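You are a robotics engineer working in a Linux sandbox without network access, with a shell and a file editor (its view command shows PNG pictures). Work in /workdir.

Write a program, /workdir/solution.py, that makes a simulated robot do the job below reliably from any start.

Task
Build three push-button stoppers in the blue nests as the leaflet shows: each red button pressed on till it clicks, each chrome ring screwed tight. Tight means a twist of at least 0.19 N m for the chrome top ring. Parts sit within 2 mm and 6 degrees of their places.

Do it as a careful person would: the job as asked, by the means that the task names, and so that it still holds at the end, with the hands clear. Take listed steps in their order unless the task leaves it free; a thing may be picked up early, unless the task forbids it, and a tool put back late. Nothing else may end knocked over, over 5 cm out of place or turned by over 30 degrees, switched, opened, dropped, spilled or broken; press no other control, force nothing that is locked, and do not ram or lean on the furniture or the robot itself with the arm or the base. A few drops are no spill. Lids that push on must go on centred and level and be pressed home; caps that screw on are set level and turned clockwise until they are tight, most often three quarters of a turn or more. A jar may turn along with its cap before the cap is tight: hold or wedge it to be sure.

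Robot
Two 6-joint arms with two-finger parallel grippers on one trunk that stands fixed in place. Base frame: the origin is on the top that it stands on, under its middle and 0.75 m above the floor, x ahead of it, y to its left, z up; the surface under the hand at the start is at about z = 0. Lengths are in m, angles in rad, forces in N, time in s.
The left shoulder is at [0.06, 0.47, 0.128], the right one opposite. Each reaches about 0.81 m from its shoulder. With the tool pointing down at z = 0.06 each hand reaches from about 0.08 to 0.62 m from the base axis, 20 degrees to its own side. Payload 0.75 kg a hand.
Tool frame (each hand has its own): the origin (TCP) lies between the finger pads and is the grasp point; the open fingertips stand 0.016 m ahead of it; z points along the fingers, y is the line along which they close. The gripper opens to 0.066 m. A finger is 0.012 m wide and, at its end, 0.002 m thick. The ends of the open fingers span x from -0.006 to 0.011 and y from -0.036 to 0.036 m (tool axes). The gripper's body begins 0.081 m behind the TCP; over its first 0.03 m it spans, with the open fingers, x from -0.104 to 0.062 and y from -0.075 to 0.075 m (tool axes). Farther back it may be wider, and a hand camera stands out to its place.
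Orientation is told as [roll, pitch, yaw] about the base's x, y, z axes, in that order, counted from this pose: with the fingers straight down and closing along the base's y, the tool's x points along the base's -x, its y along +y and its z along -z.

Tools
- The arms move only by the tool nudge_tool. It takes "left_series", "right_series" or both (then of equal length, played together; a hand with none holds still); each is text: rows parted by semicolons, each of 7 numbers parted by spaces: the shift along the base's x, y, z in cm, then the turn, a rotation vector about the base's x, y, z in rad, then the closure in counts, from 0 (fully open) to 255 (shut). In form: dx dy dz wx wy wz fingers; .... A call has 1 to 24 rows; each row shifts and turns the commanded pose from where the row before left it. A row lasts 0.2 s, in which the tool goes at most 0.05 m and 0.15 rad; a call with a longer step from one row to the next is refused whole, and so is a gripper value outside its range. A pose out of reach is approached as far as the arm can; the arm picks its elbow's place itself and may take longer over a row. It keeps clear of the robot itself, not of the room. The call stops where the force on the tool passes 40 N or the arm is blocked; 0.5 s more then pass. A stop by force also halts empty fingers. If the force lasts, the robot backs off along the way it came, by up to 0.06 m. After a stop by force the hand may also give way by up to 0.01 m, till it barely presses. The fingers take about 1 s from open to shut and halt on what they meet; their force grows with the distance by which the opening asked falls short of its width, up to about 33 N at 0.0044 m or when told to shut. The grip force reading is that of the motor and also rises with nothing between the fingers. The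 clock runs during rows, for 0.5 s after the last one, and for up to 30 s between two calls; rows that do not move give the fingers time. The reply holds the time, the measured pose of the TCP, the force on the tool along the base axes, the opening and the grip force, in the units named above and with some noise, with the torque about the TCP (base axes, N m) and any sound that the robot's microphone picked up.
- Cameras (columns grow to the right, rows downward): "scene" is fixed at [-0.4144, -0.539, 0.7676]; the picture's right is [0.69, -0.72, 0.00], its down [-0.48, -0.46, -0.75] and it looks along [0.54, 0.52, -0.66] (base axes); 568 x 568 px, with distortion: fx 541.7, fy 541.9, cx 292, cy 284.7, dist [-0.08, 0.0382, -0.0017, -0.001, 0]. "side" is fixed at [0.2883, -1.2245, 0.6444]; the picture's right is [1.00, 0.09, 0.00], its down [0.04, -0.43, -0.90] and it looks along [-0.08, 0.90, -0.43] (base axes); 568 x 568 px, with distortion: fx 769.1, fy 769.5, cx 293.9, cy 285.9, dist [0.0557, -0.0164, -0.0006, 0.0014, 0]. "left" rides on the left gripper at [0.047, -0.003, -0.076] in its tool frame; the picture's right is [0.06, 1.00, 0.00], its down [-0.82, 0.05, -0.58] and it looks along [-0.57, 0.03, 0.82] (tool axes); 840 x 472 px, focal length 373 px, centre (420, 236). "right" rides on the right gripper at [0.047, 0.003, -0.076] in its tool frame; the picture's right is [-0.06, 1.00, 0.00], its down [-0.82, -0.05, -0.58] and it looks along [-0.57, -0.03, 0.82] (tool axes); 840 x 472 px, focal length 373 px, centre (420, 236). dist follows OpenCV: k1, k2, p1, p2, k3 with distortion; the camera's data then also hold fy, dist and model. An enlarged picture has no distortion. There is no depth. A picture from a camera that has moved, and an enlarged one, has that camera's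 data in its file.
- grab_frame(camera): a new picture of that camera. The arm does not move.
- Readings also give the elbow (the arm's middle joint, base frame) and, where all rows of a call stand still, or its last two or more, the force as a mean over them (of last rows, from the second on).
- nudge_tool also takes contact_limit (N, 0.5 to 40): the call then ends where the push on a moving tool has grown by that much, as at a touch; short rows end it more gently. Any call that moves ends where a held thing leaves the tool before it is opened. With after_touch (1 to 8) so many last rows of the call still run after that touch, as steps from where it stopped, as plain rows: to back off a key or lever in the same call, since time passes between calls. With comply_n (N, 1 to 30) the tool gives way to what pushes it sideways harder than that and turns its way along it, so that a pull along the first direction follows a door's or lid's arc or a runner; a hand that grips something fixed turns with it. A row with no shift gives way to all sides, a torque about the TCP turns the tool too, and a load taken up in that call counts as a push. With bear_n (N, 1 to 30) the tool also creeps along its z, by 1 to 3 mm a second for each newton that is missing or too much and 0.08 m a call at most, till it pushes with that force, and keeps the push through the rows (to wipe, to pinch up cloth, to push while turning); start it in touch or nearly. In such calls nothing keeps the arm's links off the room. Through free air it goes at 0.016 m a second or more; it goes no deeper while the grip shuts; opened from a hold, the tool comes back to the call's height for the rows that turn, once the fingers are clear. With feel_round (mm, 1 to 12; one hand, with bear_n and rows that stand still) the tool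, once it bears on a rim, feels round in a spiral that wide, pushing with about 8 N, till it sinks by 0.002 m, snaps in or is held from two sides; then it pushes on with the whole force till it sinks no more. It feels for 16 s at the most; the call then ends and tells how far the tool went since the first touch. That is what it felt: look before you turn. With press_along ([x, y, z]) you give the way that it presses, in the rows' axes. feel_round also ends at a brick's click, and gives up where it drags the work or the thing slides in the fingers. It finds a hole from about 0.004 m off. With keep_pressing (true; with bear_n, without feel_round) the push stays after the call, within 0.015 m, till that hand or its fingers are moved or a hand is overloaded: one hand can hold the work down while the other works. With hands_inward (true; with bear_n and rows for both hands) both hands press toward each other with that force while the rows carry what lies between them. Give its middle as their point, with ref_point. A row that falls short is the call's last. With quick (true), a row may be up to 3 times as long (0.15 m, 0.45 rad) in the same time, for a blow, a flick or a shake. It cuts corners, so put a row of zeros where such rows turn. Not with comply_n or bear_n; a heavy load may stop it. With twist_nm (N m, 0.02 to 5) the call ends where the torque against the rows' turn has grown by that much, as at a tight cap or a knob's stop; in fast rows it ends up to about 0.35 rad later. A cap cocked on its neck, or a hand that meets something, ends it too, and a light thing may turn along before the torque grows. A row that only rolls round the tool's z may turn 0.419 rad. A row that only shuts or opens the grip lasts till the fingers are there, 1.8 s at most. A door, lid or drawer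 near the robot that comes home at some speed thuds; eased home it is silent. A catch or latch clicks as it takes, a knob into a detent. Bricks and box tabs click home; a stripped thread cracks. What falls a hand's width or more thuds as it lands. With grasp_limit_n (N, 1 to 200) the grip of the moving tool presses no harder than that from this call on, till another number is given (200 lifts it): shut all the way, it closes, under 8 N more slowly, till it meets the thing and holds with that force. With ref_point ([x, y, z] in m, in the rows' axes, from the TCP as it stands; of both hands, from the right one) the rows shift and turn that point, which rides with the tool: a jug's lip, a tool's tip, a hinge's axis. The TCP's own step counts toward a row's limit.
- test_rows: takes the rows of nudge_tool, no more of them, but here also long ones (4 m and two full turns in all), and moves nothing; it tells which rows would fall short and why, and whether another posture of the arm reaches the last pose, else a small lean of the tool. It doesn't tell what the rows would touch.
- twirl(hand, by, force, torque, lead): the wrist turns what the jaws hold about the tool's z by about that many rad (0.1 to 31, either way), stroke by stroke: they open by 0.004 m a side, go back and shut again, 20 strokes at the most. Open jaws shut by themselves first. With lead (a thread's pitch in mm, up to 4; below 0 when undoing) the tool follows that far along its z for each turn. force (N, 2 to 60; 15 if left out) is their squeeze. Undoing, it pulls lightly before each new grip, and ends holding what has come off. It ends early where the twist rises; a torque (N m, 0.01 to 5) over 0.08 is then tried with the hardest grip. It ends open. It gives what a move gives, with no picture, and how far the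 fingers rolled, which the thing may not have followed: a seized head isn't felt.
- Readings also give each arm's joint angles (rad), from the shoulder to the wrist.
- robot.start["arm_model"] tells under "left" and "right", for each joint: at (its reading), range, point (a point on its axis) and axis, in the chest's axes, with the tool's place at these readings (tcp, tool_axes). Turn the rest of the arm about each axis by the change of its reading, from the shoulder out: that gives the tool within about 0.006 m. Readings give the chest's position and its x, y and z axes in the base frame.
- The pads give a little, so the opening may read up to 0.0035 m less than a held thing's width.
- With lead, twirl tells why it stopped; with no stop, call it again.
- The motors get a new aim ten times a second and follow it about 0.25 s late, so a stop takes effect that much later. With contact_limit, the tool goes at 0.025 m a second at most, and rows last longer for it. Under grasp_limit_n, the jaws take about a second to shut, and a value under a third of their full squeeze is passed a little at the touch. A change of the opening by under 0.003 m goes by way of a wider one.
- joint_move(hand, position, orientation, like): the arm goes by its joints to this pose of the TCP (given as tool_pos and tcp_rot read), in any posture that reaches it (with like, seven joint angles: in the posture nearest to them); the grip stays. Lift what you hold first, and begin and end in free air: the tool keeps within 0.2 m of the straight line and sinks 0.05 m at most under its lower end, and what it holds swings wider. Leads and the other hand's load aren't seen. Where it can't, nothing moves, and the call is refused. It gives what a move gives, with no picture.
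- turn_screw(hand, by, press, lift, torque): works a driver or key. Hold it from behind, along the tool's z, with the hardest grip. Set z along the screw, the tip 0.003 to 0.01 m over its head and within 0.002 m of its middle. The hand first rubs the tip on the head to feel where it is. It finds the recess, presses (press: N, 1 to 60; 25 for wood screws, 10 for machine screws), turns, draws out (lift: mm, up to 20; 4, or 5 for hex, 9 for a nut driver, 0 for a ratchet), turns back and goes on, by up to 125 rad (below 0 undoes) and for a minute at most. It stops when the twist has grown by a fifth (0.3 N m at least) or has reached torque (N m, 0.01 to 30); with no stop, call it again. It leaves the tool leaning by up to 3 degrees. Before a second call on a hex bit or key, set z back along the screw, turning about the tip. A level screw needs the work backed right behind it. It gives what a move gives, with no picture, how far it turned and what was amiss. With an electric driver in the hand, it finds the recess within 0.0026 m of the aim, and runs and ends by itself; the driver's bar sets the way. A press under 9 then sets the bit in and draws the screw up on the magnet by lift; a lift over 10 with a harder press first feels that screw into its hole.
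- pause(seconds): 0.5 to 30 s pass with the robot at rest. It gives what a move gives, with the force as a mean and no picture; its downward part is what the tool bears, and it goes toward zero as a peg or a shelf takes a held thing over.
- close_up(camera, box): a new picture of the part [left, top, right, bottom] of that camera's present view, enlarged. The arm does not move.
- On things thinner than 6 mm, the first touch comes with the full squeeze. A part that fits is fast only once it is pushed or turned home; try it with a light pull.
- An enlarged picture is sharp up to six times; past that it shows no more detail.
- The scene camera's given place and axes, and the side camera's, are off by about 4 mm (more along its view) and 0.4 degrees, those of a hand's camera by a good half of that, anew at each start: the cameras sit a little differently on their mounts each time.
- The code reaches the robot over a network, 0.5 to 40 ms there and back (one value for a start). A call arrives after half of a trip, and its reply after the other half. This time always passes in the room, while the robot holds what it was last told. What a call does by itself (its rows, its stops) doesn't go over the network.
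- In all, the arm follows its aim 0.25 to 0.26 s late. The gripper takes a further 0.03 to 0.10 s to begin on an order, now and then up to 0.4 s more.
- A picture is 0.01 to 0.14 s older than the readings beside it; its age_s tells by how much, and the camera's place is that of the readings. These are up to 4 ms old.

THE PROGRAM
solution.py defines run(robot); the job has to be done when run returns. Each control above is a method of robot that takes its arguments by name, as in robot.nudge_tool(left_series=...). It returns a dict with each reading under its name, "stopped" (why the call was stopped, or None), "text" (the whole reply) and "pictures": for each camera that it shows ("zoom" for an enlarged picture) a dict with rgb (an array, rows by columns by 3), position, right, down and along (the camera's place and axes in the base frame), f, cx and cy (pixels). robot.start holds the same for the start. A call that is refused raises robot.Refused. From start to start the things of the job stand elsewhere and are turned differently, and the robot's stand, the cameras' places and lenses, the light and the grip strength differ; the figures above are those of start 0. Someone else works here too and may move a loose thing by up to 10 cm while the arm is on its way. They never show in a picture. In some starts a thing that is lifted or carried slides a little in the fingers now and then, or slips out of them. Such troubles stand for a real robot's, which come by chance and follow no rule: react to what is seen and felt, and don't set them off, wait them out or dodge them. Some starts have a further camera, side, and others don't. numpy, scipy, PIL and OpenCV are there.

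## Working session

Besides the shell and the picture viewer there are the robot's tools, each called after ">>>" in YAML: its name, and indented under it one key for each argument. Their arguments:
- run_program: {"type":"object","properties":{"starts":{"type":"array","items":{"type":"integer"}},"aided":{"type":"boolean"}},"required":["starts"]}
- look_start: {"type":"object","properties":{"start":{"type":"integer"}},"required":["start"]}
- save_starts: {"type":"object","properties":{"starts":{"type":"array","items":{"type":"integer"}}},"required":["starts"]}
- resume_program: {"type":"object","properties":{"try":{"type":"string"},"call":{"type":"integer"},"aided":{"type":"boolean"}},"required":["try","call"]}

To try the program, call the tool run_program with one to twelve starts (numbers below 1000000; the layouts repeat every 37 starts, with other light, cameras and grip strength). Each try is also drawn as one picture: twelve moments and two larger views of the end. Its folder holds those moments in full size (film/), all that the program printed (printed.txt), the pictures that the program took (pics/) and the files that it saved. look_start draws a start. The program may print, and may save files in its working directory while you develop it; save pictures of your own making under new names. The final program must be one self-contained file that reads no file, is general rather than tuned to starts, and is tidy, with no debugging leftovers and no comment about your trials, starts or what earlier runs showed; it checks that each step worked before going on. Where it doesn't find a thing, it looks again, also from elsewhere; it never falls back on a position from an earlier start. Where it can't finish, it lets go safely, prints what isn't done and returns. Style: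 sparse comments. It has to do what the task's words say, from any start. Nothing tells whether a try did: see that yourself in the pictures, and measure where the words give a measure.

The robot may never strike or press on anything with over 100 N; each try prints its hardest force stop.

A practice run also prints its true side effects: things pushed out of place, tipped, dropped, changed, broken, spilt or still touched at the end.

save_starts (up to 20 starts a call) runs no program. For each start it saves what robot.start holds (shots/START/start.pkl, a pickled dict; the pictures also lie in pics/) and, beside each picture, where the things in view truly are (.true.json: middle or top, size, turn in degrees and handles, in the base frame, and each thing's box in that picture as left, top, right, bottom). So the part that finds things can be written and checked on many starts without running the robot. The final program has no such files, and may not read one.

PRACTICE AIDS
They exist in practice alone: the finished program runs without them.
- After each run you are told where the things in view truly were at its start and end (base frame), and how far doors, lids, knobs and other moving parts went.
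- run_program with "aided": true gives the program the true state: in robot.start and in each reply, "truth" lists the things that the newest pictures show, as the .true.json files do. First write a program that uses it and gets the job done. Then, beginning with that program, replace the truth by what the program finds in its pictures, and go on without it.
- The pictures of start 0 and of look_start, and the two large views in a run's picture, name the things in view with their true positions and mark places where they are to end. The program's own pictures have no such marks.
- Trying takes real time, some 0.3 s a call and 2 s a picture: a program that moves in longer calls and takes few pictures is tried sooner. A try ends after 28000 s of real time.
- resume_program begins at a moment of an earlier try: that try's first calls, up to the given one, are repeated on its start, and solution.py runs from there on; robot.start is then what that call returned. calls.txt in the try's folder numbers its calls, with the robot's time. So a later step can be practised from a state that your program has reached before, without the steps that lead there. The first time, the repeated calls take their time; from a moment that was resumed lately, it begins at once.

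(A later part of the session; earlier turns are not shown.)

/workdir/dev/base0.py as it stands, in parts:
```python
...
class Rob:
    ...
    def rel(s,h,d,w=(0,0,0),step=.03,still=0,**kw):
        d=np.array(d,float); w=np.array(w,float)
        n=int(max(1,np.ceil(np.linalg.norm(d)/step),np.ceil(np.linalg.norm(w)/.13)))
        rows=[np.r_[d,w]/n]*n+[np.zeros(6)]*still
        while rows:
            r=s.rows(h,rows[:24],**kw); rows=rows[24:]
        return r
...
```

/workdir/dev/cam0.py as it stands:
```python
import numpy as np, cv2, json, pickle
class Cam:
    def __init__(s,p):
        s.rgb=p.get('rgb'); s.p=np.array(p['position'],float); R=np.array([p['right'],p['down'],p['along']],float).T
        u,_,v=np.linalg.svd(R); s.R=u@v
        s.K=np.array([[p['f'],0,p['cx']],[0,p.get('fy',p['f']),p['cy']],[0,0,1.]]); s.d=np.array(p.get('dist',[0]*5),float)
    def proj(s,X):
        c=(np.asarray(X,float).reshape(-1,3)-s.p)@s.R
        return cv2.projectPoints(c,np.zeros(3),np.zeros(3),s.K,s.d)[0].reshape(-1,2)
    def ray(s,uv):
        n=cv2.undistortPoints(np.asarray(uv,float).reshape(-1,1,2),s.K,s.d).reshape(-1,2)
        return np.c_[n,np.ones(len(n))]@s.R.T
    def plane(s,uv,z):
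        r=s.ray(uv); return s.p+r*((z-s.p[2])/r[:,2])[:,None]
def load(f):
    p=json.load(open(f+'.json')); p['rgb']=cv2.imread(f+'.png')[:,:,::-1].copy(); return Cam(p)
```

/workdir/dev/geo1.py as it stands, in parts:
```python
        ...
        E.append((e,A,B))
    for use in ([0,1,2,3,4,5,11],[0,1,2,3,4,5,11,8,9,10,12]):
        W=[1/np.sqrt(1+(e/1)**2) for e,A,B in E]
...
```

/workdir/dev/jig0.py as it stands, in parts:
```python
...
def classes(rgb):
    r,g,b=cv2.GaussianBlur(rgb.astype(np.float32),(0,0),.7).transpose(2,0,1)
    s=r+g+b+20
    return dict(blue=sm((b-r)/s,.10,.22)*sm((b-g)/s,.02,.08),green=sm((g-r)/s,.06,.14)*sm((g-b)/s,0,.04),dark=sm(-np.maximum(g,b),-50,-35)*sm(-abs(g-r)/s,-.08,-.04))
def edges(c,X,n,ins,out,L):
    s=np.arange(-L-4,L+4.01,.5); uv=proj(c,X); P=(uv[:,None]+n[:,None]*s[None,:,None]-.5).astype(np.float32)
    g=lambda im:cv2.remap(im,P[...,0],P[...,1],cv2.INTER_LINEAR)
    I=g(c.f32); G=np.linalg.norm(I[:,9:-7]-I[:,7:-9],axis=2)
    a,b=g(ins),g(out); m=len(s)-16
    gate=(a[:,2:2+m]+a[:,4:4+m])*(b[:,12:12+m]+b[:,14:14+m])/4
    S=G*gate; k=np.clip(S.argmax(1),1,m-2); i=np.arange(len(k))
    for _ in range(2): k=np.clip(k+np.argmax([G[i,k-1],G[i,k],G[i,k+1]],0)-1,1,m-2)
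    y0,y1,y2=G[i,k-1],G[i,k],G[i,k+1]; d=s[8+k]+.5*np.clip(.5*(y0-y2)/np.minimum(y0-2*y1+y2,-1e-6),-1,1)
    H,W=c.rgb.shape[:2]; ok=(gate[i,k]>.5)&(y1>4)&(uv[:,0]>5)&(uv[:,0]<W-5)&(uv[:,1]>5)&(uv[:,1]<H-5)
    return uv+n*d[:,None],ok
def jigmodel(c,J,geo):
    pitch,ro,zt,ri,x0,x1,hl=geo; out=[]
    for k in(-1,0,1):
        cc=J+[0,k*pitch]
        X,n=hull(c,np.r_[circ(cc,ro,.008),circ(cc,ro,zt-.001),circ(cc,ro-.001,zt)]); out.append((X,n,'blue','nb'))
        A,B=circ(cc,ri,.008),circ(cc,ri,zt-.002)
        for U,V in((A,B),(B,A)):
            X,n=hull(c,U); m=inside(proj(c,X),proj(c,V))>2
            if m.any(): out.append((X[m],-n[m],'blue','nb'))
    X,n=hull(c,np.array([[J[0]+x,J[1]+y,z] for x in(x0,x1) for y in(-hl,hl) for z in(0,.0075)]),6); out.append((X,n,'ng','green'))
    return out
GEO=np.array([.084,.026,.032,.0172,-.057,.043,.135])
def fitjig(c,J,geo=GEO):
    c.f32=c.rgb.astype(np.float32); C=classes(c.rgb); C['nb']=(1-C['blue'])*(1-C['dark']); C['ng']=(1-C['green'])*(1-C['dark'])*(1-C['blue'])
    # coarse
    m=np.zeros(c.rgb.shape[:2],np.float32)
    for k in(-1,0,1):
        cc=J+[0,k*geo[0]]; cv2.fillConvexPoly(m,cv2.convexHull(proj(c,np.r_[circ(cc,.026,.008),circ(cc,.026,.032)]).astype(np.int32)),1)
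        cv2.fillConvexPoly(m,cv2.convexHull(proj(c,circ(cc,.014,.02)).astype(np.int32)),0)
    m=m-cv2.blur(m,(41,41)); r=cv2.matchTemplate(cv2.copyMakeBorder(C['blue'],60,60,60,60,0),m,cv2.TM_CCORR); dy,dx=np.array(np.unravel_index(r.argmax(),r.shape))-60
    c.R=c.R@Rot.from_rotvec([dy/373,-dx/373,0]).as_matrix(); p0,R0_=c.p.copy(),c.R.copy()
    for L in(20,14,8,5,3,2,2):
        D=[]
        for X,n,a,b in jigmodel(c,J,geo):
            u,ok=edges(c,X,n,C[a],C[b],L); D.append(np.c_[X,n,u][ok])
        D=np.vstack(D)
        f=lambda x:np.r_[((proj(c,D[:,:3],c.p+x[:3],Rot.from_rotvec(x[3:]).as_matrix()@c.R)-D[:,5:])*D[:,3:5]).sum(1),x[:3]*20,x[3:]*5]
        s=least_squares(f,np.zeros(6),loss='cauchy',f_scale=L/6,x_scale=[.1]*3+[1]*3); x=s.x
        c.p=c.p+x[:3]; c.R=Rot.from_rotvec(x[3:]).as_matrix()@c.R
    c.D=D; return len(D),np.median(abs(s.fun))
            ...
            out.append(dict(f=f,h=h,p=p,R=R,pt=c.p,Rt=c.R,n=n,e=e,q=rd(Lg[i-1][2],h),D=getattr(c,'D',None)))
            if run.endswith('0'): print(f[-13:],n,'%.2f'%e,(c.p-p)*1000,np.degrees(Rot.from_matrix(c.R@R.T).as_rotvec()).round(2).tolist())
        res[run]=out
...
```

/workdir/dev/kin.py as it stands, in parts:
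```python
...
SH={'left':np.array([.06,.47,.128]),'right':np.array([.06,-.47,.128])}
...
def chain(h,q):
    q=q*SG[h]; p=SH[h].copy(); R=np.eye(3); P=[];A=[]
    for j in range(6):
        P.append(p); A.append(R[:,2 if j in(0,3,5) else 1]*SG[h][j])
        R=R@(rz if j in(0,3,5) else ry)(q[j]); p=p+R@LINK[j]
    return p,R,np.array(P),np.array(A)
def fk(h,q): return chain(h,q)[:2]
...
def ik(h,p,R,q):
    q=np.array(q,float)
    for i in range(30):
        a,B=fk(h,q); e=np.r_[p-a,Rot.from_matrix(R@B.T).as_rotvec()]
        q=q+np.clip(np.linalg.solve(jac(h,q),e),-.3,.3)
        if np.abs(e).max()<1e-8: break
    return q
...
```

View /workdir/v/m.png

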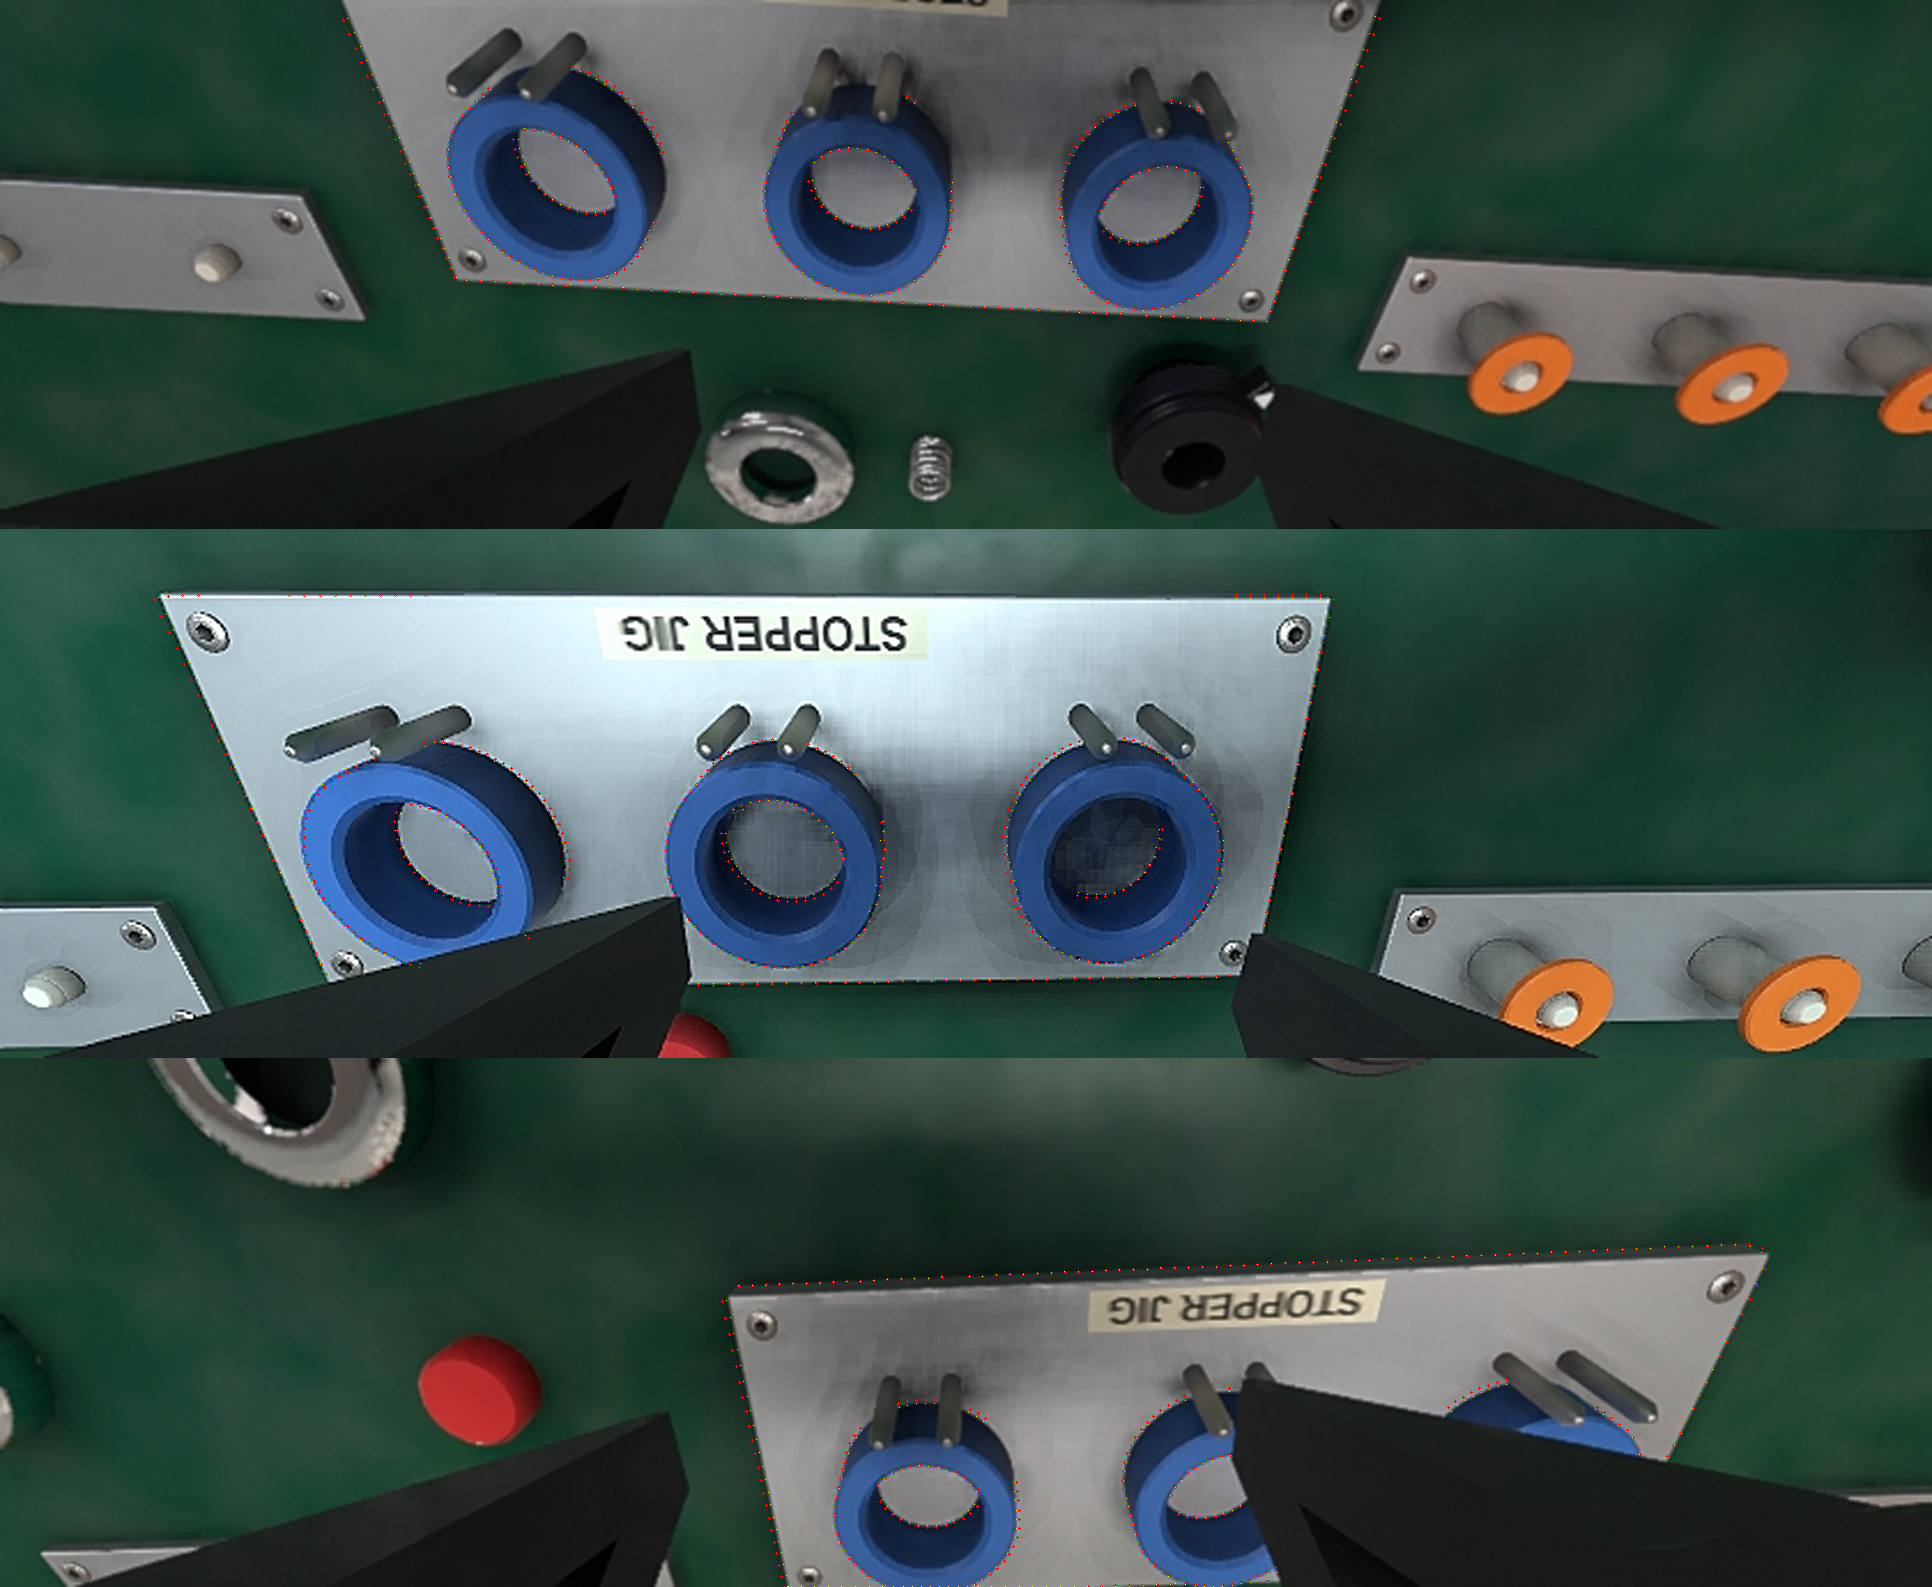

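```bash
cd /workdir/dev; python3 - <<'EOF'
s=open('jig0.py').read()
s=s.replace("GEO=np.array([.084,.026,.032,.0172,-.057,.043,.135])","GEO=np.array([.085,.026,.032,.017,-.058,.042,.135])")
s=s.replace("for z in(0,.0075)]),6); out.append((X,n,'ng','green'))","for z in(.0075,)]),6); out.append((X,n,'ng','any'))")
s=s.replace("    # coarse","    C['any']=np.ones_like(C['blue'])\n    # coarse")
s=s.replace("    a,b=g(ins),g(out); m=len(s)-16","    a,b=g(ins),g(out); m=len(s)-16\n    if out.min()==1:\n        G=np.maximum(I[:,7:-9,0]-I[:,9:-7,0],0); gr=g(c.C['green']); b=np.maximum(gr,np.roll(gr,-4,1))*.3+.7*(gr[:,-6:].max(1,keepdims=True)>.3)")
s=s.replace("C=classes(c.rgb);","c.C=C=classes(c.rgb);").replace("[.229,","[.228,").replace("[.279,","[.278,").replace("[.329,","[.328,")
s=s.replace("if run.endswith('0'): print","if 0: print")
open('jig0.py','w').write(s)
s=open('geo1.py').read()
s=s.replace(".084",".085").replace("[.229,","[.228,").replace("[.279,","[.278,").replace("[.329,","[.328,").replace("-.056","-.057").replace(">.042",">.0415").replace("for use in ([0,1,2,3,4,5,11],[0,1,2,3,4,5,11,8,9,10,12])","for use in ([0,1,2,3,4,5,7,11],)")
open('geo1.py','w').write(s)
EOF
python3 jig0.py; python3 geo1.py
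cat > err1.py <<'EOF'
from jig0 import *
np.set_printoptions(precision=1,suppress=True,linewidth=200)
res=pickle.load(open('/workdir/dev/jigfit.pkl','rb'))
for run in res:
  for h in SH:
    O=[o for o in res[run] if o['h']==h and o['n']>140 and o['e']<.4]
    for o in O:
        p,R,q=o['q']; o['qm']=ik(h,p,R,q); o['mp']=R.T@(o['p']-p); o['mR']=R.T@o['R']
    mp=np.mean([o['mp'] for o in O],0); mR=Rot.from_matrix([o['mR'] for o in O]).mean().as_matrix()
    for o in O:
        R=o['R']@mR.T; o['qm']=ik(h,o['p']-R@mp,R,o['qm'])
    def f(x):
        E=[]
        for o in O:
            p,R=fk(h,o['qm']+x[:6]); E.append(np.r_[o['pt']-p-R@(mp+x[6:9]),Rot.from_matrix(o['Rt']@(R@Rot.from_rotvec(x[9:12]).as_matrix()@mR).T).as_rotvec()]*1000)
        return np.array(E)
    s=least_squares(lambda x:np.r_[(f(x)*[1,1,1,.3,.3,.3]).ravel(),x[:6]/.03,x[6:9]/.002,x[9:]/.004],np.zeros(12))
    print(run,h,len(O),'dq',s.x[:6]*1000,'mount',s.x[6:]*1000,'rms',f(s.x).std(0))
    if run.endswith('1') and h=='left': print(mp*1000,mR.T.round(4).tolist()); print(np.c_[f(s.x),[int(o['f'].split('/')[-1][:3]) for o in O],[o['n'] for o in O]])
EOF
python3 err1.py
```

```text
005_start0 left {'ro': -0.08, 'zt': 1.23, 'ri': -0.01, 'x0': 0.08, 'x1': -0.22, 'hl': -0.04, 'zp': 1.14, 'dy': -0.09} 0.18
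005_start0 right {'ro': -0.1, 'zt': 1.01, 'ri': -0.05, 'x0': 0.16, 'x1': -0.04, 'hl': 0.0, 'zp': 1.23, 'dy': -0.15} 0.197
005_start1 left {'ro': -0.04, 'zt': 0.0, 'ri': 0.05, 'x0': 0.18, 'x1': -0.53, 'hl': -0.43, 'zp': 0.34, 'dy': 0.02} 0.16
005_start1 right {'ro': -0.08, 'zt': 0.14, 'ri': 0.09, 'x0': 0.19, 'x1': -0.37, 'hl': -0.26, 'zp': 0.28, 'dy': -0.05} 0.154
005_start4 left {'ro': -0.17, 'zt': -0.07, 'ri': 0.15, 'x0': -0.03, 'x1': -0.18, 'hl': -0.02, 'zp': 0.03, 'dy': -0.05} 0.161
005_start4 right {'ro': -0.09, 'zt': -0.03, 'ri': 0.13, 'x0': 0.2, 'x1': -0.28, 'hl': -0.07, 'zp': -0.01, 'dy': -0.07} 0.138
005_start0 left 15 dq [-11.7 -16.   13.1  -4.3   6.2 -18.4] mount [2.6 0.8 4.9 4.4 2.7 0.2] rms [1.9 0.9 1.9 2.6 5.5 2.5]
005_start0 right 14 dq [ 21.   25.4 -23.8 -27.  -31.2 -18.8] mount [-5.5  3.3  0.6  1.   6.2 -1. ] rms [2.1 1.4 1.4 1.6 2.1 1.3]
005_start1 left 18 dq [-42.6  -3.4  -0.9  17.2  62.6 -94. ] mount [4.7 3.9 2.3 4.8 4.  0.9] rms [3.  1.3 1.2 3.6 3.9 1.5]
[ 47.3  -3.2 -75.8] [[0.0607, 0.9982, -0.0003], [-0.8162, 0.0494, -0.5757], [-0.5746, 0.0352, 0.8176]]
[[ -0.4   0.6  -0.6  -1.    4.1  -1.7   6.  423. ]
 [ -0.4   0.1  -0.9  -2.2   2.8  -0.6  10.  428. ]
 [  2.5   1.2  -1.    3.8   1.5   3.1  14.  275. ]
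 [  2.7   1.3  -1.2   1.4   2.4   2.3  18.  265. ]
 [ -5.8   0.4  -1.1  -3.8  -1.9  -1.5  23.  405. ]
 [ -5.4  -0.   -1.3  -4.5  -1.4  -0.7  27.  387. ]
 [ -1.8   3.5  -0.5  -8.7   1.   -1.3  31.  331. ]
 [ -1.5   3.1  -0.4  -9.    1.7  -1.8  35.  365. ]
 [  4.   -0.1   2.5   1.5   8.9  -0.7  40.  282. ]
 [  4.4  -0.4   2.7   1.7   8.7  -0.8  43.  290. ]
 [ -1.6  -1.1  -0.7   3.3  -3.9  -0.5  48.  341. ]
 [ -1.9  -1.7  -0.8   2.6  -6.8  -1.6  52.  357. ]
 [  3.8   2.    0.6  -2.3  -2.6   0.4  57.  195. ]
 [  3.6   1.9   1.1  -1.4  -4.2   0.4  60.  199. ]
 [ -1.4   2.    1.2  -0.3   0.1  -2.2  65.  288. ]
 [ -0.5   1.6   1.1  -0.1   1.6  -3.5  69.  298. ]
 [  1.9   2.   -0.3   1.4  -0.6   1.   74.  265. ]
 [  2.6   1.7  -0.2   0.3   1.7   0.2  77.  274. ]]
005_start1 right 18 dq [  5.1  33.6 -40.2  -8.9  13.7  65. ] mount [-1.2  3.8 -0.8  0.5  0.6  0.4] rms [2.7 1.6 2.3 1.8 4.  1.2]
005_start4 left 18 dq [  8.5  -9.9  19.7 -53.6 -21.   22. ] mount [-3.6  2.5  7.   5.   2.1 -0.8] rms [1.7 0.9 1.5 1.9 2.3 1.2]
005_start4 right 16 dq [ 19.1  38.5 -49.1 -39.6  12.5   3.7] mount [-3.1  4.4 -4.2  2.  -0.8 -0.8] rms [2.6 1.6 2.4 1.8 2.5 1.6]
```

```bash
cd /workdir/dev; cat > err2.py <<'EOF'
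from jig0 import *
np.set_printoptions(precision=1,suppress=True,linewidth=220)
res=pickle.load(open('/workdir/dev/jigfit.pkl','rb'))
MP={'left':np.array([.0473,-.0032,-.0758]),'right':np.array([.0473,.0032,-.0758])}
def grav(h,q):
    p,R,P,A=chain(h,q); ms=[(.8,(P[1]+P[2])/2,1),(.32,(P[2]+P[3])/2,2),(.4,(P[3]+P[4])/2,3),(.9,P[5]+R[:,0]*-.01,5)]
    return np.array([sum(m*np.cross(c-P[j],[0,0,-9.81])@A[j] for m,c,k in ms if k>=j) for j in range(6)])
def fk2(h,q,dl):
    p,R,P,A=chain(h,q); return p+dl[0]*(P[2]-P[1])/.306+dl[1]*(P[4]-P[2])/.3,R
for name,use in (('base',[12,13,14]),('base+tilt',[12,13,14,15,16]),('base+sag',[12,13,14,17,18,19]),('base+gain',[12,13,14,22,23,24,25,26,27]),('base+len',[12,13,14,20,21])):
 print(name)
 for run in res:
  for h in SH:
    O=[o for o in res[run] if o['h']==h and o['n']>190 and o['e']<.4]
    for o in O:
        p,R,q=o['q']; o['qm']=ik(h,p,R,q); o['mp']=R.T@(o['p']-p); o['mR']=R.T@o['R']
    mp=MP[h]; mR=Rot.from_matrix([o['mR'] for o in O]).mean().as_matrix()
    for o in O:
        R=o['R']@mR.T; o['qm']=ik(h,o['p']-R@mp,R,o['qm']); o['g']=grav(h,o['qm'])
    qm=np.mean([o['qm'] for o in O],0)
    idx=list(range(12))+use; sig=np.r_[[.04]*6,[.002]*3,[.004]*3,[.01]*3,[.02]*2,[.01,.02,.05],[.005]*2,[.03]*6][idx]
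    def f(y):
        x=np.zeros(28); x[idx]=y; E=[]
        for o in O:
            p,R=fk2(h,o['qm']+x[:6]+o['g']*[0,x[17],x[18],0,x[19],0]+(o['qm']-qm)*x[22:],x[20:22]); B=Rot.from_rotvec([x[15],x[16],0]).as_matrix(); p=B@(p-SH[h])+SH[h]+x[12:15]; R=B@R
            E.append(np.r_[o['pt']-p-R@(mp+x[6:9]),Rot.from_matrix(o['Rt']@(R@Rot.from_rotvec(x[9:12]).as_matrix()@mR).T).as_rotvec()]*1000)
        return np.array(E)
    s=least_squares(lambda x:np.r_[(f(x)*[2,2,2,.5,.5,.5]).ravel(),x/sig],np.zeros(len(idx)),x_scale=sig)
    print(run[4:],h[0],s.x[:6]*1000,s.x[6:12]*1000,s.x[12:]*1000,'rms',f(s.x).std(0))
EOF
python3 err2.py
```

```text
base
start0 l [ -3.2  -2.5  -6.7  -2.9  12.5 -10.5] [ 1.  -0.9  1.2  5.   2.8  0.3] [ 1.6  6.7 -3.9] rms [0.3 0.3 0.6 1.2 2.4 1.3]
start0 r [  1.4   7.4   0.9 -27.9 -37.4 -38.4] [-4.  -0.3  2.8 -0.6  6.8 -0.4] [-6.1 11.2  1.6] rms [0.4 0.4 0.7 1.4 1.9 1.2]
start1 l [-10.2  -0.2  -4.9  20.6  61.7 -62.2] [3.9 0.4 2.1 3.  2.2 0.5] [12.8 11.  -0.3] rms [0.6 0.4 0.5 2.  2.9 1.5]
start1 r [-8.7  7.8 -8.3 -9.8 10.2 51.2] [ 0.5 -0.1  3.4 -1.4  0.9  0.5] [-1.4 12.8  2.6] rms [0.8 0.5 0.5 1.9 2.6 0.7]
start4 l [ 15.    6.5  -3.7 -53.5 -15.3  28.7] [-5.1  0.9  7.5  4.2  2.3 -0.4] [-0.3  7.3  0.7] rms [0.4 0.5 0.5 1.9 1.9 1.3]
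start4 r [  6.3  13.2 -14.9 -40.5   5.7  -9.4] [-1.3  0.7 -0.4  0.5 -0.6 -0.2] [-1.6 12.2  3. ] rms [0.6 0.4 0.4 2.  1.4 1.3]
base+tilt
start0 l [ -2.6 -12.   -5.9   0.8  12.8 -10. ] [ 1.2 -1.   0.8  5.5  1.2  0.3] [ 2.7  7.1 -4.2  9.8  0.6] rms [0.3 0.3 0.4 1.4 2.1 1.5]
start0 r [  4.5  -7.2  -0.8 -22.6 -32.  -35.8] [-3.6  0.1  2.6 -2.   4.9 -0.4] [ -3.2  10.6  -0.1 -13.5   0.8] rms [0.4 0.3 0.6 2.  1.3 1. ]
start1 l [ -7.  -15.4  -3.1  24.4  62.  -58.9] [4.1 0.2 0.2 4.  0.1 0.5] [15.2 11.9 -2.  14.3  4. ] rms [0.5 0.4 0.3 1.3 2.4 1.6]
start1 r [-4.2 -8.7 -7.5 -5.3 12.4 55.9] [ 0.7  0.4  1.2 -3.  -1.3  0.5] [  1.8  11.5  -0.  -15.5   3.6] rms [0.7 0.3 0.5 1.8 2.3 0.6]
start4 l [ 17.6  -5.8  -2.2 -50.6 -14.8  31.4] [-4.9  0.6  6.1  5.2  0.8 -0.4] [ 1.8  7.9 -0.7 11.5  2.9] rms [0.5 0.5 0.4 1.6 1.9 1.1]
start4 r [  8.8   4.  -15.4 -39.3   6.7  -6.7] [-1.3  0.9 -1.5  0.1 -1.8 -0.3] [-0.2 11.5  1.7 -8.9  3.5] rms [0.6 0.3 0.4 1.5 1.6 1.3]
base+sag
start0 l [ -3.5  -6.6 -40.   -3.2  13.5 -10.8] [ 1.1 -1.   0.9  6.   2.4  0.3] [ 1.7  6.2 -4.8  0.3  8.7 23.8] rms [0.3 0.4 0.5 1.1 2.2 1.3]
start0 r [  2.4   6.  -16.3 -27.8 -35.3 -37.6] [-4.1 -0.1  3.  -0.8  6.4 -0.4] [-5.7 11.   1.   0.2  3.8 26. ] rms [0.4 0.4 0.7 1.1 2.  1.3]
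start1 l [ -8.6  -6.6  -3.   20.6  63.1 -60.5] [4.  0.4 2.1 3.2 2.2 0.5] [13.9 10.7 -0.9  0.5 -0.2 -0.4] rms [0.6 0.3 0.4 2.3 2.9 1.5]
start1 r [-9.3 10.1 -4.  -9.7  9.6 50.5] [ 0.5 -0.2  3.4 -1.3  0.8  0.5] [-1.8 12.7  2.8 -0.2 -1.1  0.9] rms [0.8 0.5 0.5 1.7 2.5 0.7]
start4 l [ 13.6  11.9 -10.1 -53.4 -16.1  27.3] [-5.1  0.9  7.3  4.   2.4 -0.4] [-1.2  7.5  1.  -0.4  1.2 -5.1] rms [0.5 0.5 0.5 1.7 1.9 1.2]
start4 r [  6.9  10.4 -15.4 -40.4   5.4  -8.7] [-1.4  0.7  0.2  0.2 -0.9 -0.2] [-1.3 12.2  3.4  0.3  0.3  9.5] rms [0.6 0.4 0.4 1.7 1.7 1.4]
base+gain
start0 l [ -2.8 -10.9   5.5  -2.7   9.2 -10. ] [ 1.2 -0.9  1.1  5.3  2.2  0.3] [  2.6   4.9  -4.4   0.9  -3.4 -10.1  -7.8 -20.1   1.5] rms [0.3 0.3 0.5 1.3 2.2 0.6]
start0 r [  2.2   9.   -3.2 -27.5 -34.7 -37.8] [-3.4 -0.1  1.3 -0.5  6.  -0.4] [ -5.7  10.7  -0.5  -9.5  -2.1  -1.8  -9.9 -13.4  -1.8] rms [0.4 0.4 0.7 0.9 1.7 1.6]
start1 l [ -6.7  -3.3  -6.7  20.8  66.7 -58.4] [4.  0.4 4.1 3.3 1.8 0.5] [ 14.8  11.    0.    0.1   7.    4.  -15.1  -4.2   1. ] rms [0.6 0.3 0.4 1.7 2.1 1.4]
start1 r [-6.4 13.6 -8.9 -9.3  5.1 53.4] [ 1.   0.   1.7 -1.2  0.   0.5] [ -1.   11.1   3.2 -12.   -0.7   2.9 -13.3   4.5  -2.2] rms [0.8 0.4 0.5 1.1 2.1 1.4]
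start4 l [ 14.8  11.2  -2.1 -53.3 -21.6  28.7] [-4.7  0.7  5.6  4.1  2.1 -0.4] [-0.7  8.3  1.2 -8.  -4.4 -1.1 -4.6  0.4 -1. ] rms [0.4 0.4 0.5 1.7 1.9 1.9]
start4 r [  8.   15.9 -15.7 -40.2   3.8  -7.6] [-1.2  0.7 -0.8  0.6 -1.  -0.2] [-1.1 11.3  3.6 -5.8  1.6  2.5 -7.   0.7 -0.2] rms [0.6 0.4 0.4 1.4 1.5 1.3]
base+len
start0 l [ -3.   -3.8  -7.5  -2.9  14.7 -10.4] [ 1.2 -0.9  0.9  4.9  2.7  0.3] [ 2.2  5.8 -5.6  0.5 -1.1] rms [0.3 0.3 0.5 1.2 2.4 1.3]
start0 r [  2.9   7.5  -0.4 -27.9 -36.3 -37. ] [-3.5 -0.1  1.5 -0.5  6.9 -0.4] [-3.9 13.5  0.4 -0.7 -2.5] rms [0.3 0.3 0.8 1.4 1.9 1.2]
start1 l [ -8.1  -1.6  -6.2  20.9  64.2 -60. ] [3.9 0.5 2.9 2.9 2.  0.5] [14.  11.1 -1.7  1.5 -0.8] rms [0.6 0.3 0.4 1.9 3.  1.5]
start1 r [-8.7  8.4 -7.8 -9.8  9.2 51.2] [ 0.7 -0.   2.3 -1.4  0.9  0.5] [-0.8 13.7  2.5 -0.8 -0.8] rms [0.8 0.4 0.6 1.9 2.6 0.7]
start4 l [ 14.    7.9  -0.8 -53.6 -19.7  27.9] [-4.7  0.7  5.   4.2  2.5 -0.4] [ 0.5  5.3  1.4 -2.1 -1.3] rms [0.4 0.4 0.5 2.  1.9 1.2]
start4 r [  7.5  12.2 -14.5 -40.4   6.4  -8.2] [-1.4  0.6  0.6  0.6 -0.7 -0.2] [-1.3 11.7  2.7  1.1 -0.1] rms [0.6 0.4 0.4 1.9 1.4 1.3]
```

```bash
cd /workdir/dev
python3 - <<'EOF'
from cam0 import *
np.set_printoptions(precision=3,suppress=True,linewidth=200)
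c=load('/workdir/runs/002_start0/pics/000_scene')
b=c.plane([[310,219],[462,297]],0.002); print(b)
for uv,y in(([357,99],b[0,1]),([527,161],b[1,1])):
    r=c.ray([uv])[0]; print(c.p+r*(y-c.p[1])/r[1])
print('mastbase',c.plane([[229,352]],0.0), c.plane([[229,335]],0.04))
print('box',c.plane([[244,162],[282,184],[308,166]],0))
print('table',c.plane([[10,260],[330,568]],0))
EOF
cat > obs.py <<'EOF'
from cam0 import *
ims=[]
for i,cn in((0,'side'),(3,'scene'),(4,'scene'),(8,'scene'),(10,'scene'),(15,'scene')):
    s=pickle.load(open(f'/workdir/shots/{i}/start.pkl','rb')); c=Cam(s['pictures'][cn]); im=c.rgb[:,:,::-1].copy()
    T=json.load(open(f'/workdir/shots/{i}/pics/000_scene.true.json'))['things']; J=np.array(T[5]['centre'])*[1,1,0]-[.037,.26,0]
    def poly(P,col): cv2.polylines(im,[c.proj(P).astype(np.int32)],True,col,1)
    poly(J+[[.2,-.19,0],[.2,.17,0],[.345,.17,.25],[.345,-.19,.25]],(0,0,255))
    th=np.linspace(0,6.28,30)
    for z,x,r in((0,-.02,.05),(.04,-.02,.05),(.2,-.08,.03),(.4,-.16,.03)): poly(np.c_[x+r*np.cos(th),r*np.sin(th),0*th+z],(0,255,255))
    for y in(-.47,.47): poly(np.c_[.06+.11*np.cos(th),y+.11*np.sin(th),0*th],(0,255,255))
    for y0,y1 in((.38,.5),(-.58,-.46)):
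        for z in(0,.06): poly(J+[[.27,y0,z],[.36,y0,z],[.36,y1,z],[.27,y1,z]],(255,0,255))
    ims.append(im)
cv2.imwrite('/workdir/v/m.png',np.vstack([np.hstack(ims[:3]),np.hstack(ims[3:])]))
EOF
python3 obs.py
```

```text
[[ 0.416  0.193  0.002]
 [ 0.426 -0.227  0.002]]
[0.57  0.193 0.262]
[ 0.567 -0.227  0.264]
mastbase [[-0.009  0.012  0.   ]] [[-0.003  0.015  0.04 ]]
box [[0.499 0.525 0.   ]
 [0.488 0.361 0.   ]
 [0.609 0.377 0.   ]]
table [[-0.176  0.584  0.   ]
 [-0.174 -0.381  0.   ]]
```

View /workdir/v/m.png

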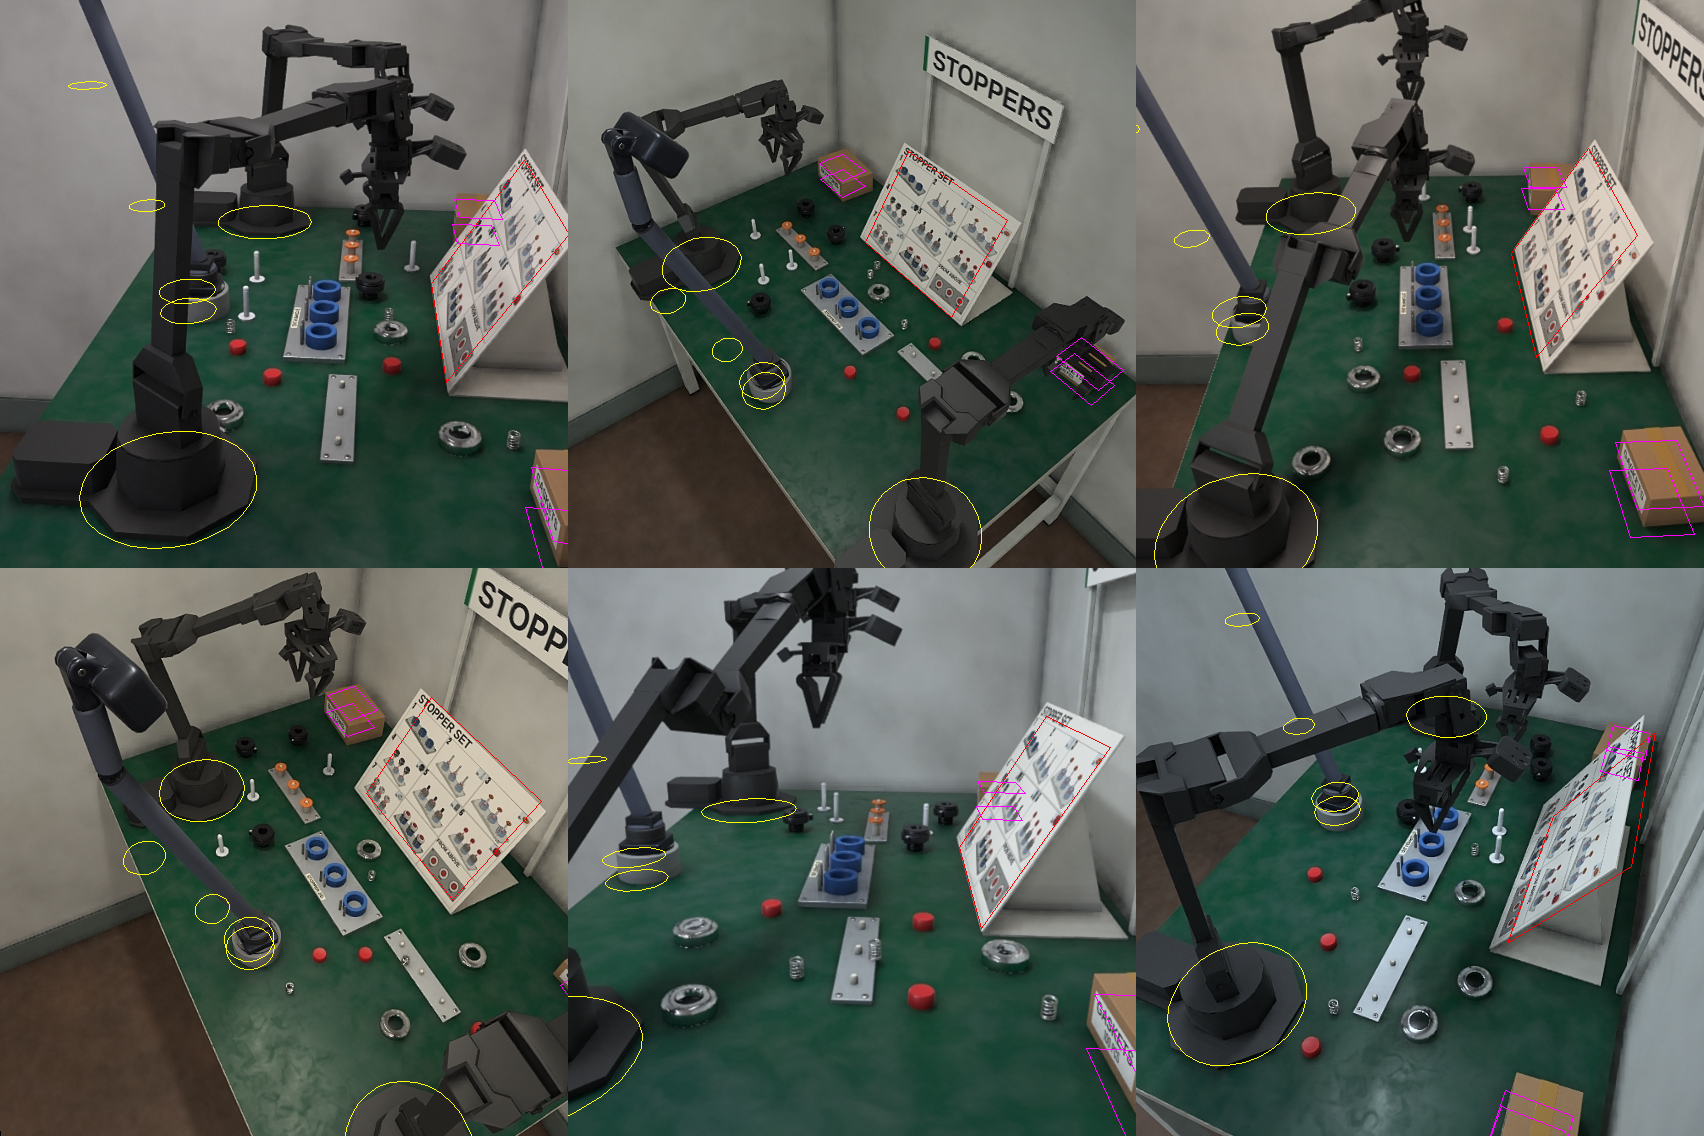

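```bash
cd /workdir/dev
python3 - <<'EOF'
from cam0 import *
from kin import *
np.set_printoptions(precision=5,suppress=True,linewidth=200)
for h in SH:
    M=[];P=[];Rs=[];dd=[]
    for i in range(20):
        s=pickle.load(open(f'/workdir/shots/{i}/start.pkl','rb')); c=Cam(s['pictures'][h]); m=s['arm_model'][h]
        p,R=fk(h,np.array(m['at'])[[0,1,3,4,5,6]]); T=np.array(m['tool_axes']).T
        dd.append(np.r_[R.T@(np.array(m['tcp'])+s['chest position']-p),Rot.from_matrix(R.T@T).as_rotvec(),R.T@(s[h+'_tool_pos']-p)])
        P.append(R.T@(c.p-p)); Rs.append(R.T@c.R); M.append(c.K[0,0])
    r=Rot.from_matrix(Rs); print(h,np.mean(P,0),np.std(P,0),r.mean().as_rotvec(),(r*r.mean().inv()).as_rotvec().std(0),set(M),np.mean(dd,0),np.std(dd,0))
    print(r.mean().as_matrix().T)
ims=[]
for i,h in((7,'right'),(6,'left')):
    im=cv2.imread(f'/workdir/shots/{i}/pics/000_{h}.png')[120:330,180:680]; im=(255*(im/255.)**.5).astype(np.uint8); ims.append(cv2.resize(im,None,fx=3,fy=3,interpolation=cv2.INTER_CUBIC))
cv2.imwrite('/workdir/v/m.png',np.vstack(ims))
EOF
```

```text
left [ 0.04707 -0.00281 -0.07586] [0.00048 0.00044 0.00022] [-0.49078 -0.46189  1.45826] [0.00081 0.00084 0.00088] {np.float64(372.8)} [-0.00008  0.00003 -0.00008 -0.00002 -0.00078 -0.00079 -0.00008  0.00005 -0.00008] [0.00012 0.00007 0.00009 0.00006 0.00007 0.00007 0.00013 0.0001  0.00014]
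[[ 0.061    0.99814  0.00013]
 [-0.8162   0.04996 -0.57561]
 [-0.57454  0.03501  0.81773]]
right [ 0.04695  0.00289 -0.07518] [0.00031 0.00036 0.00009] [-0.46945 -0.49874  1.57468] [0.00077 0.00088 0.00089] {np.float64(372.8)} [-0.00007  0.00004 -0.0001  -0.00002 -0.00084  0.00078 -0.00007  0.00003 -0.0001 ] [0.00014 0.00008 0.00011 0.00008 0.00006 0.00008 0.00009 0.00012 0.00013]
[[-0.06023  0.99818  0.00007]
 [-0.81622 -0.04921 -0.57565]
 [-0.5746  -0.03472  0.8177 ]]
```

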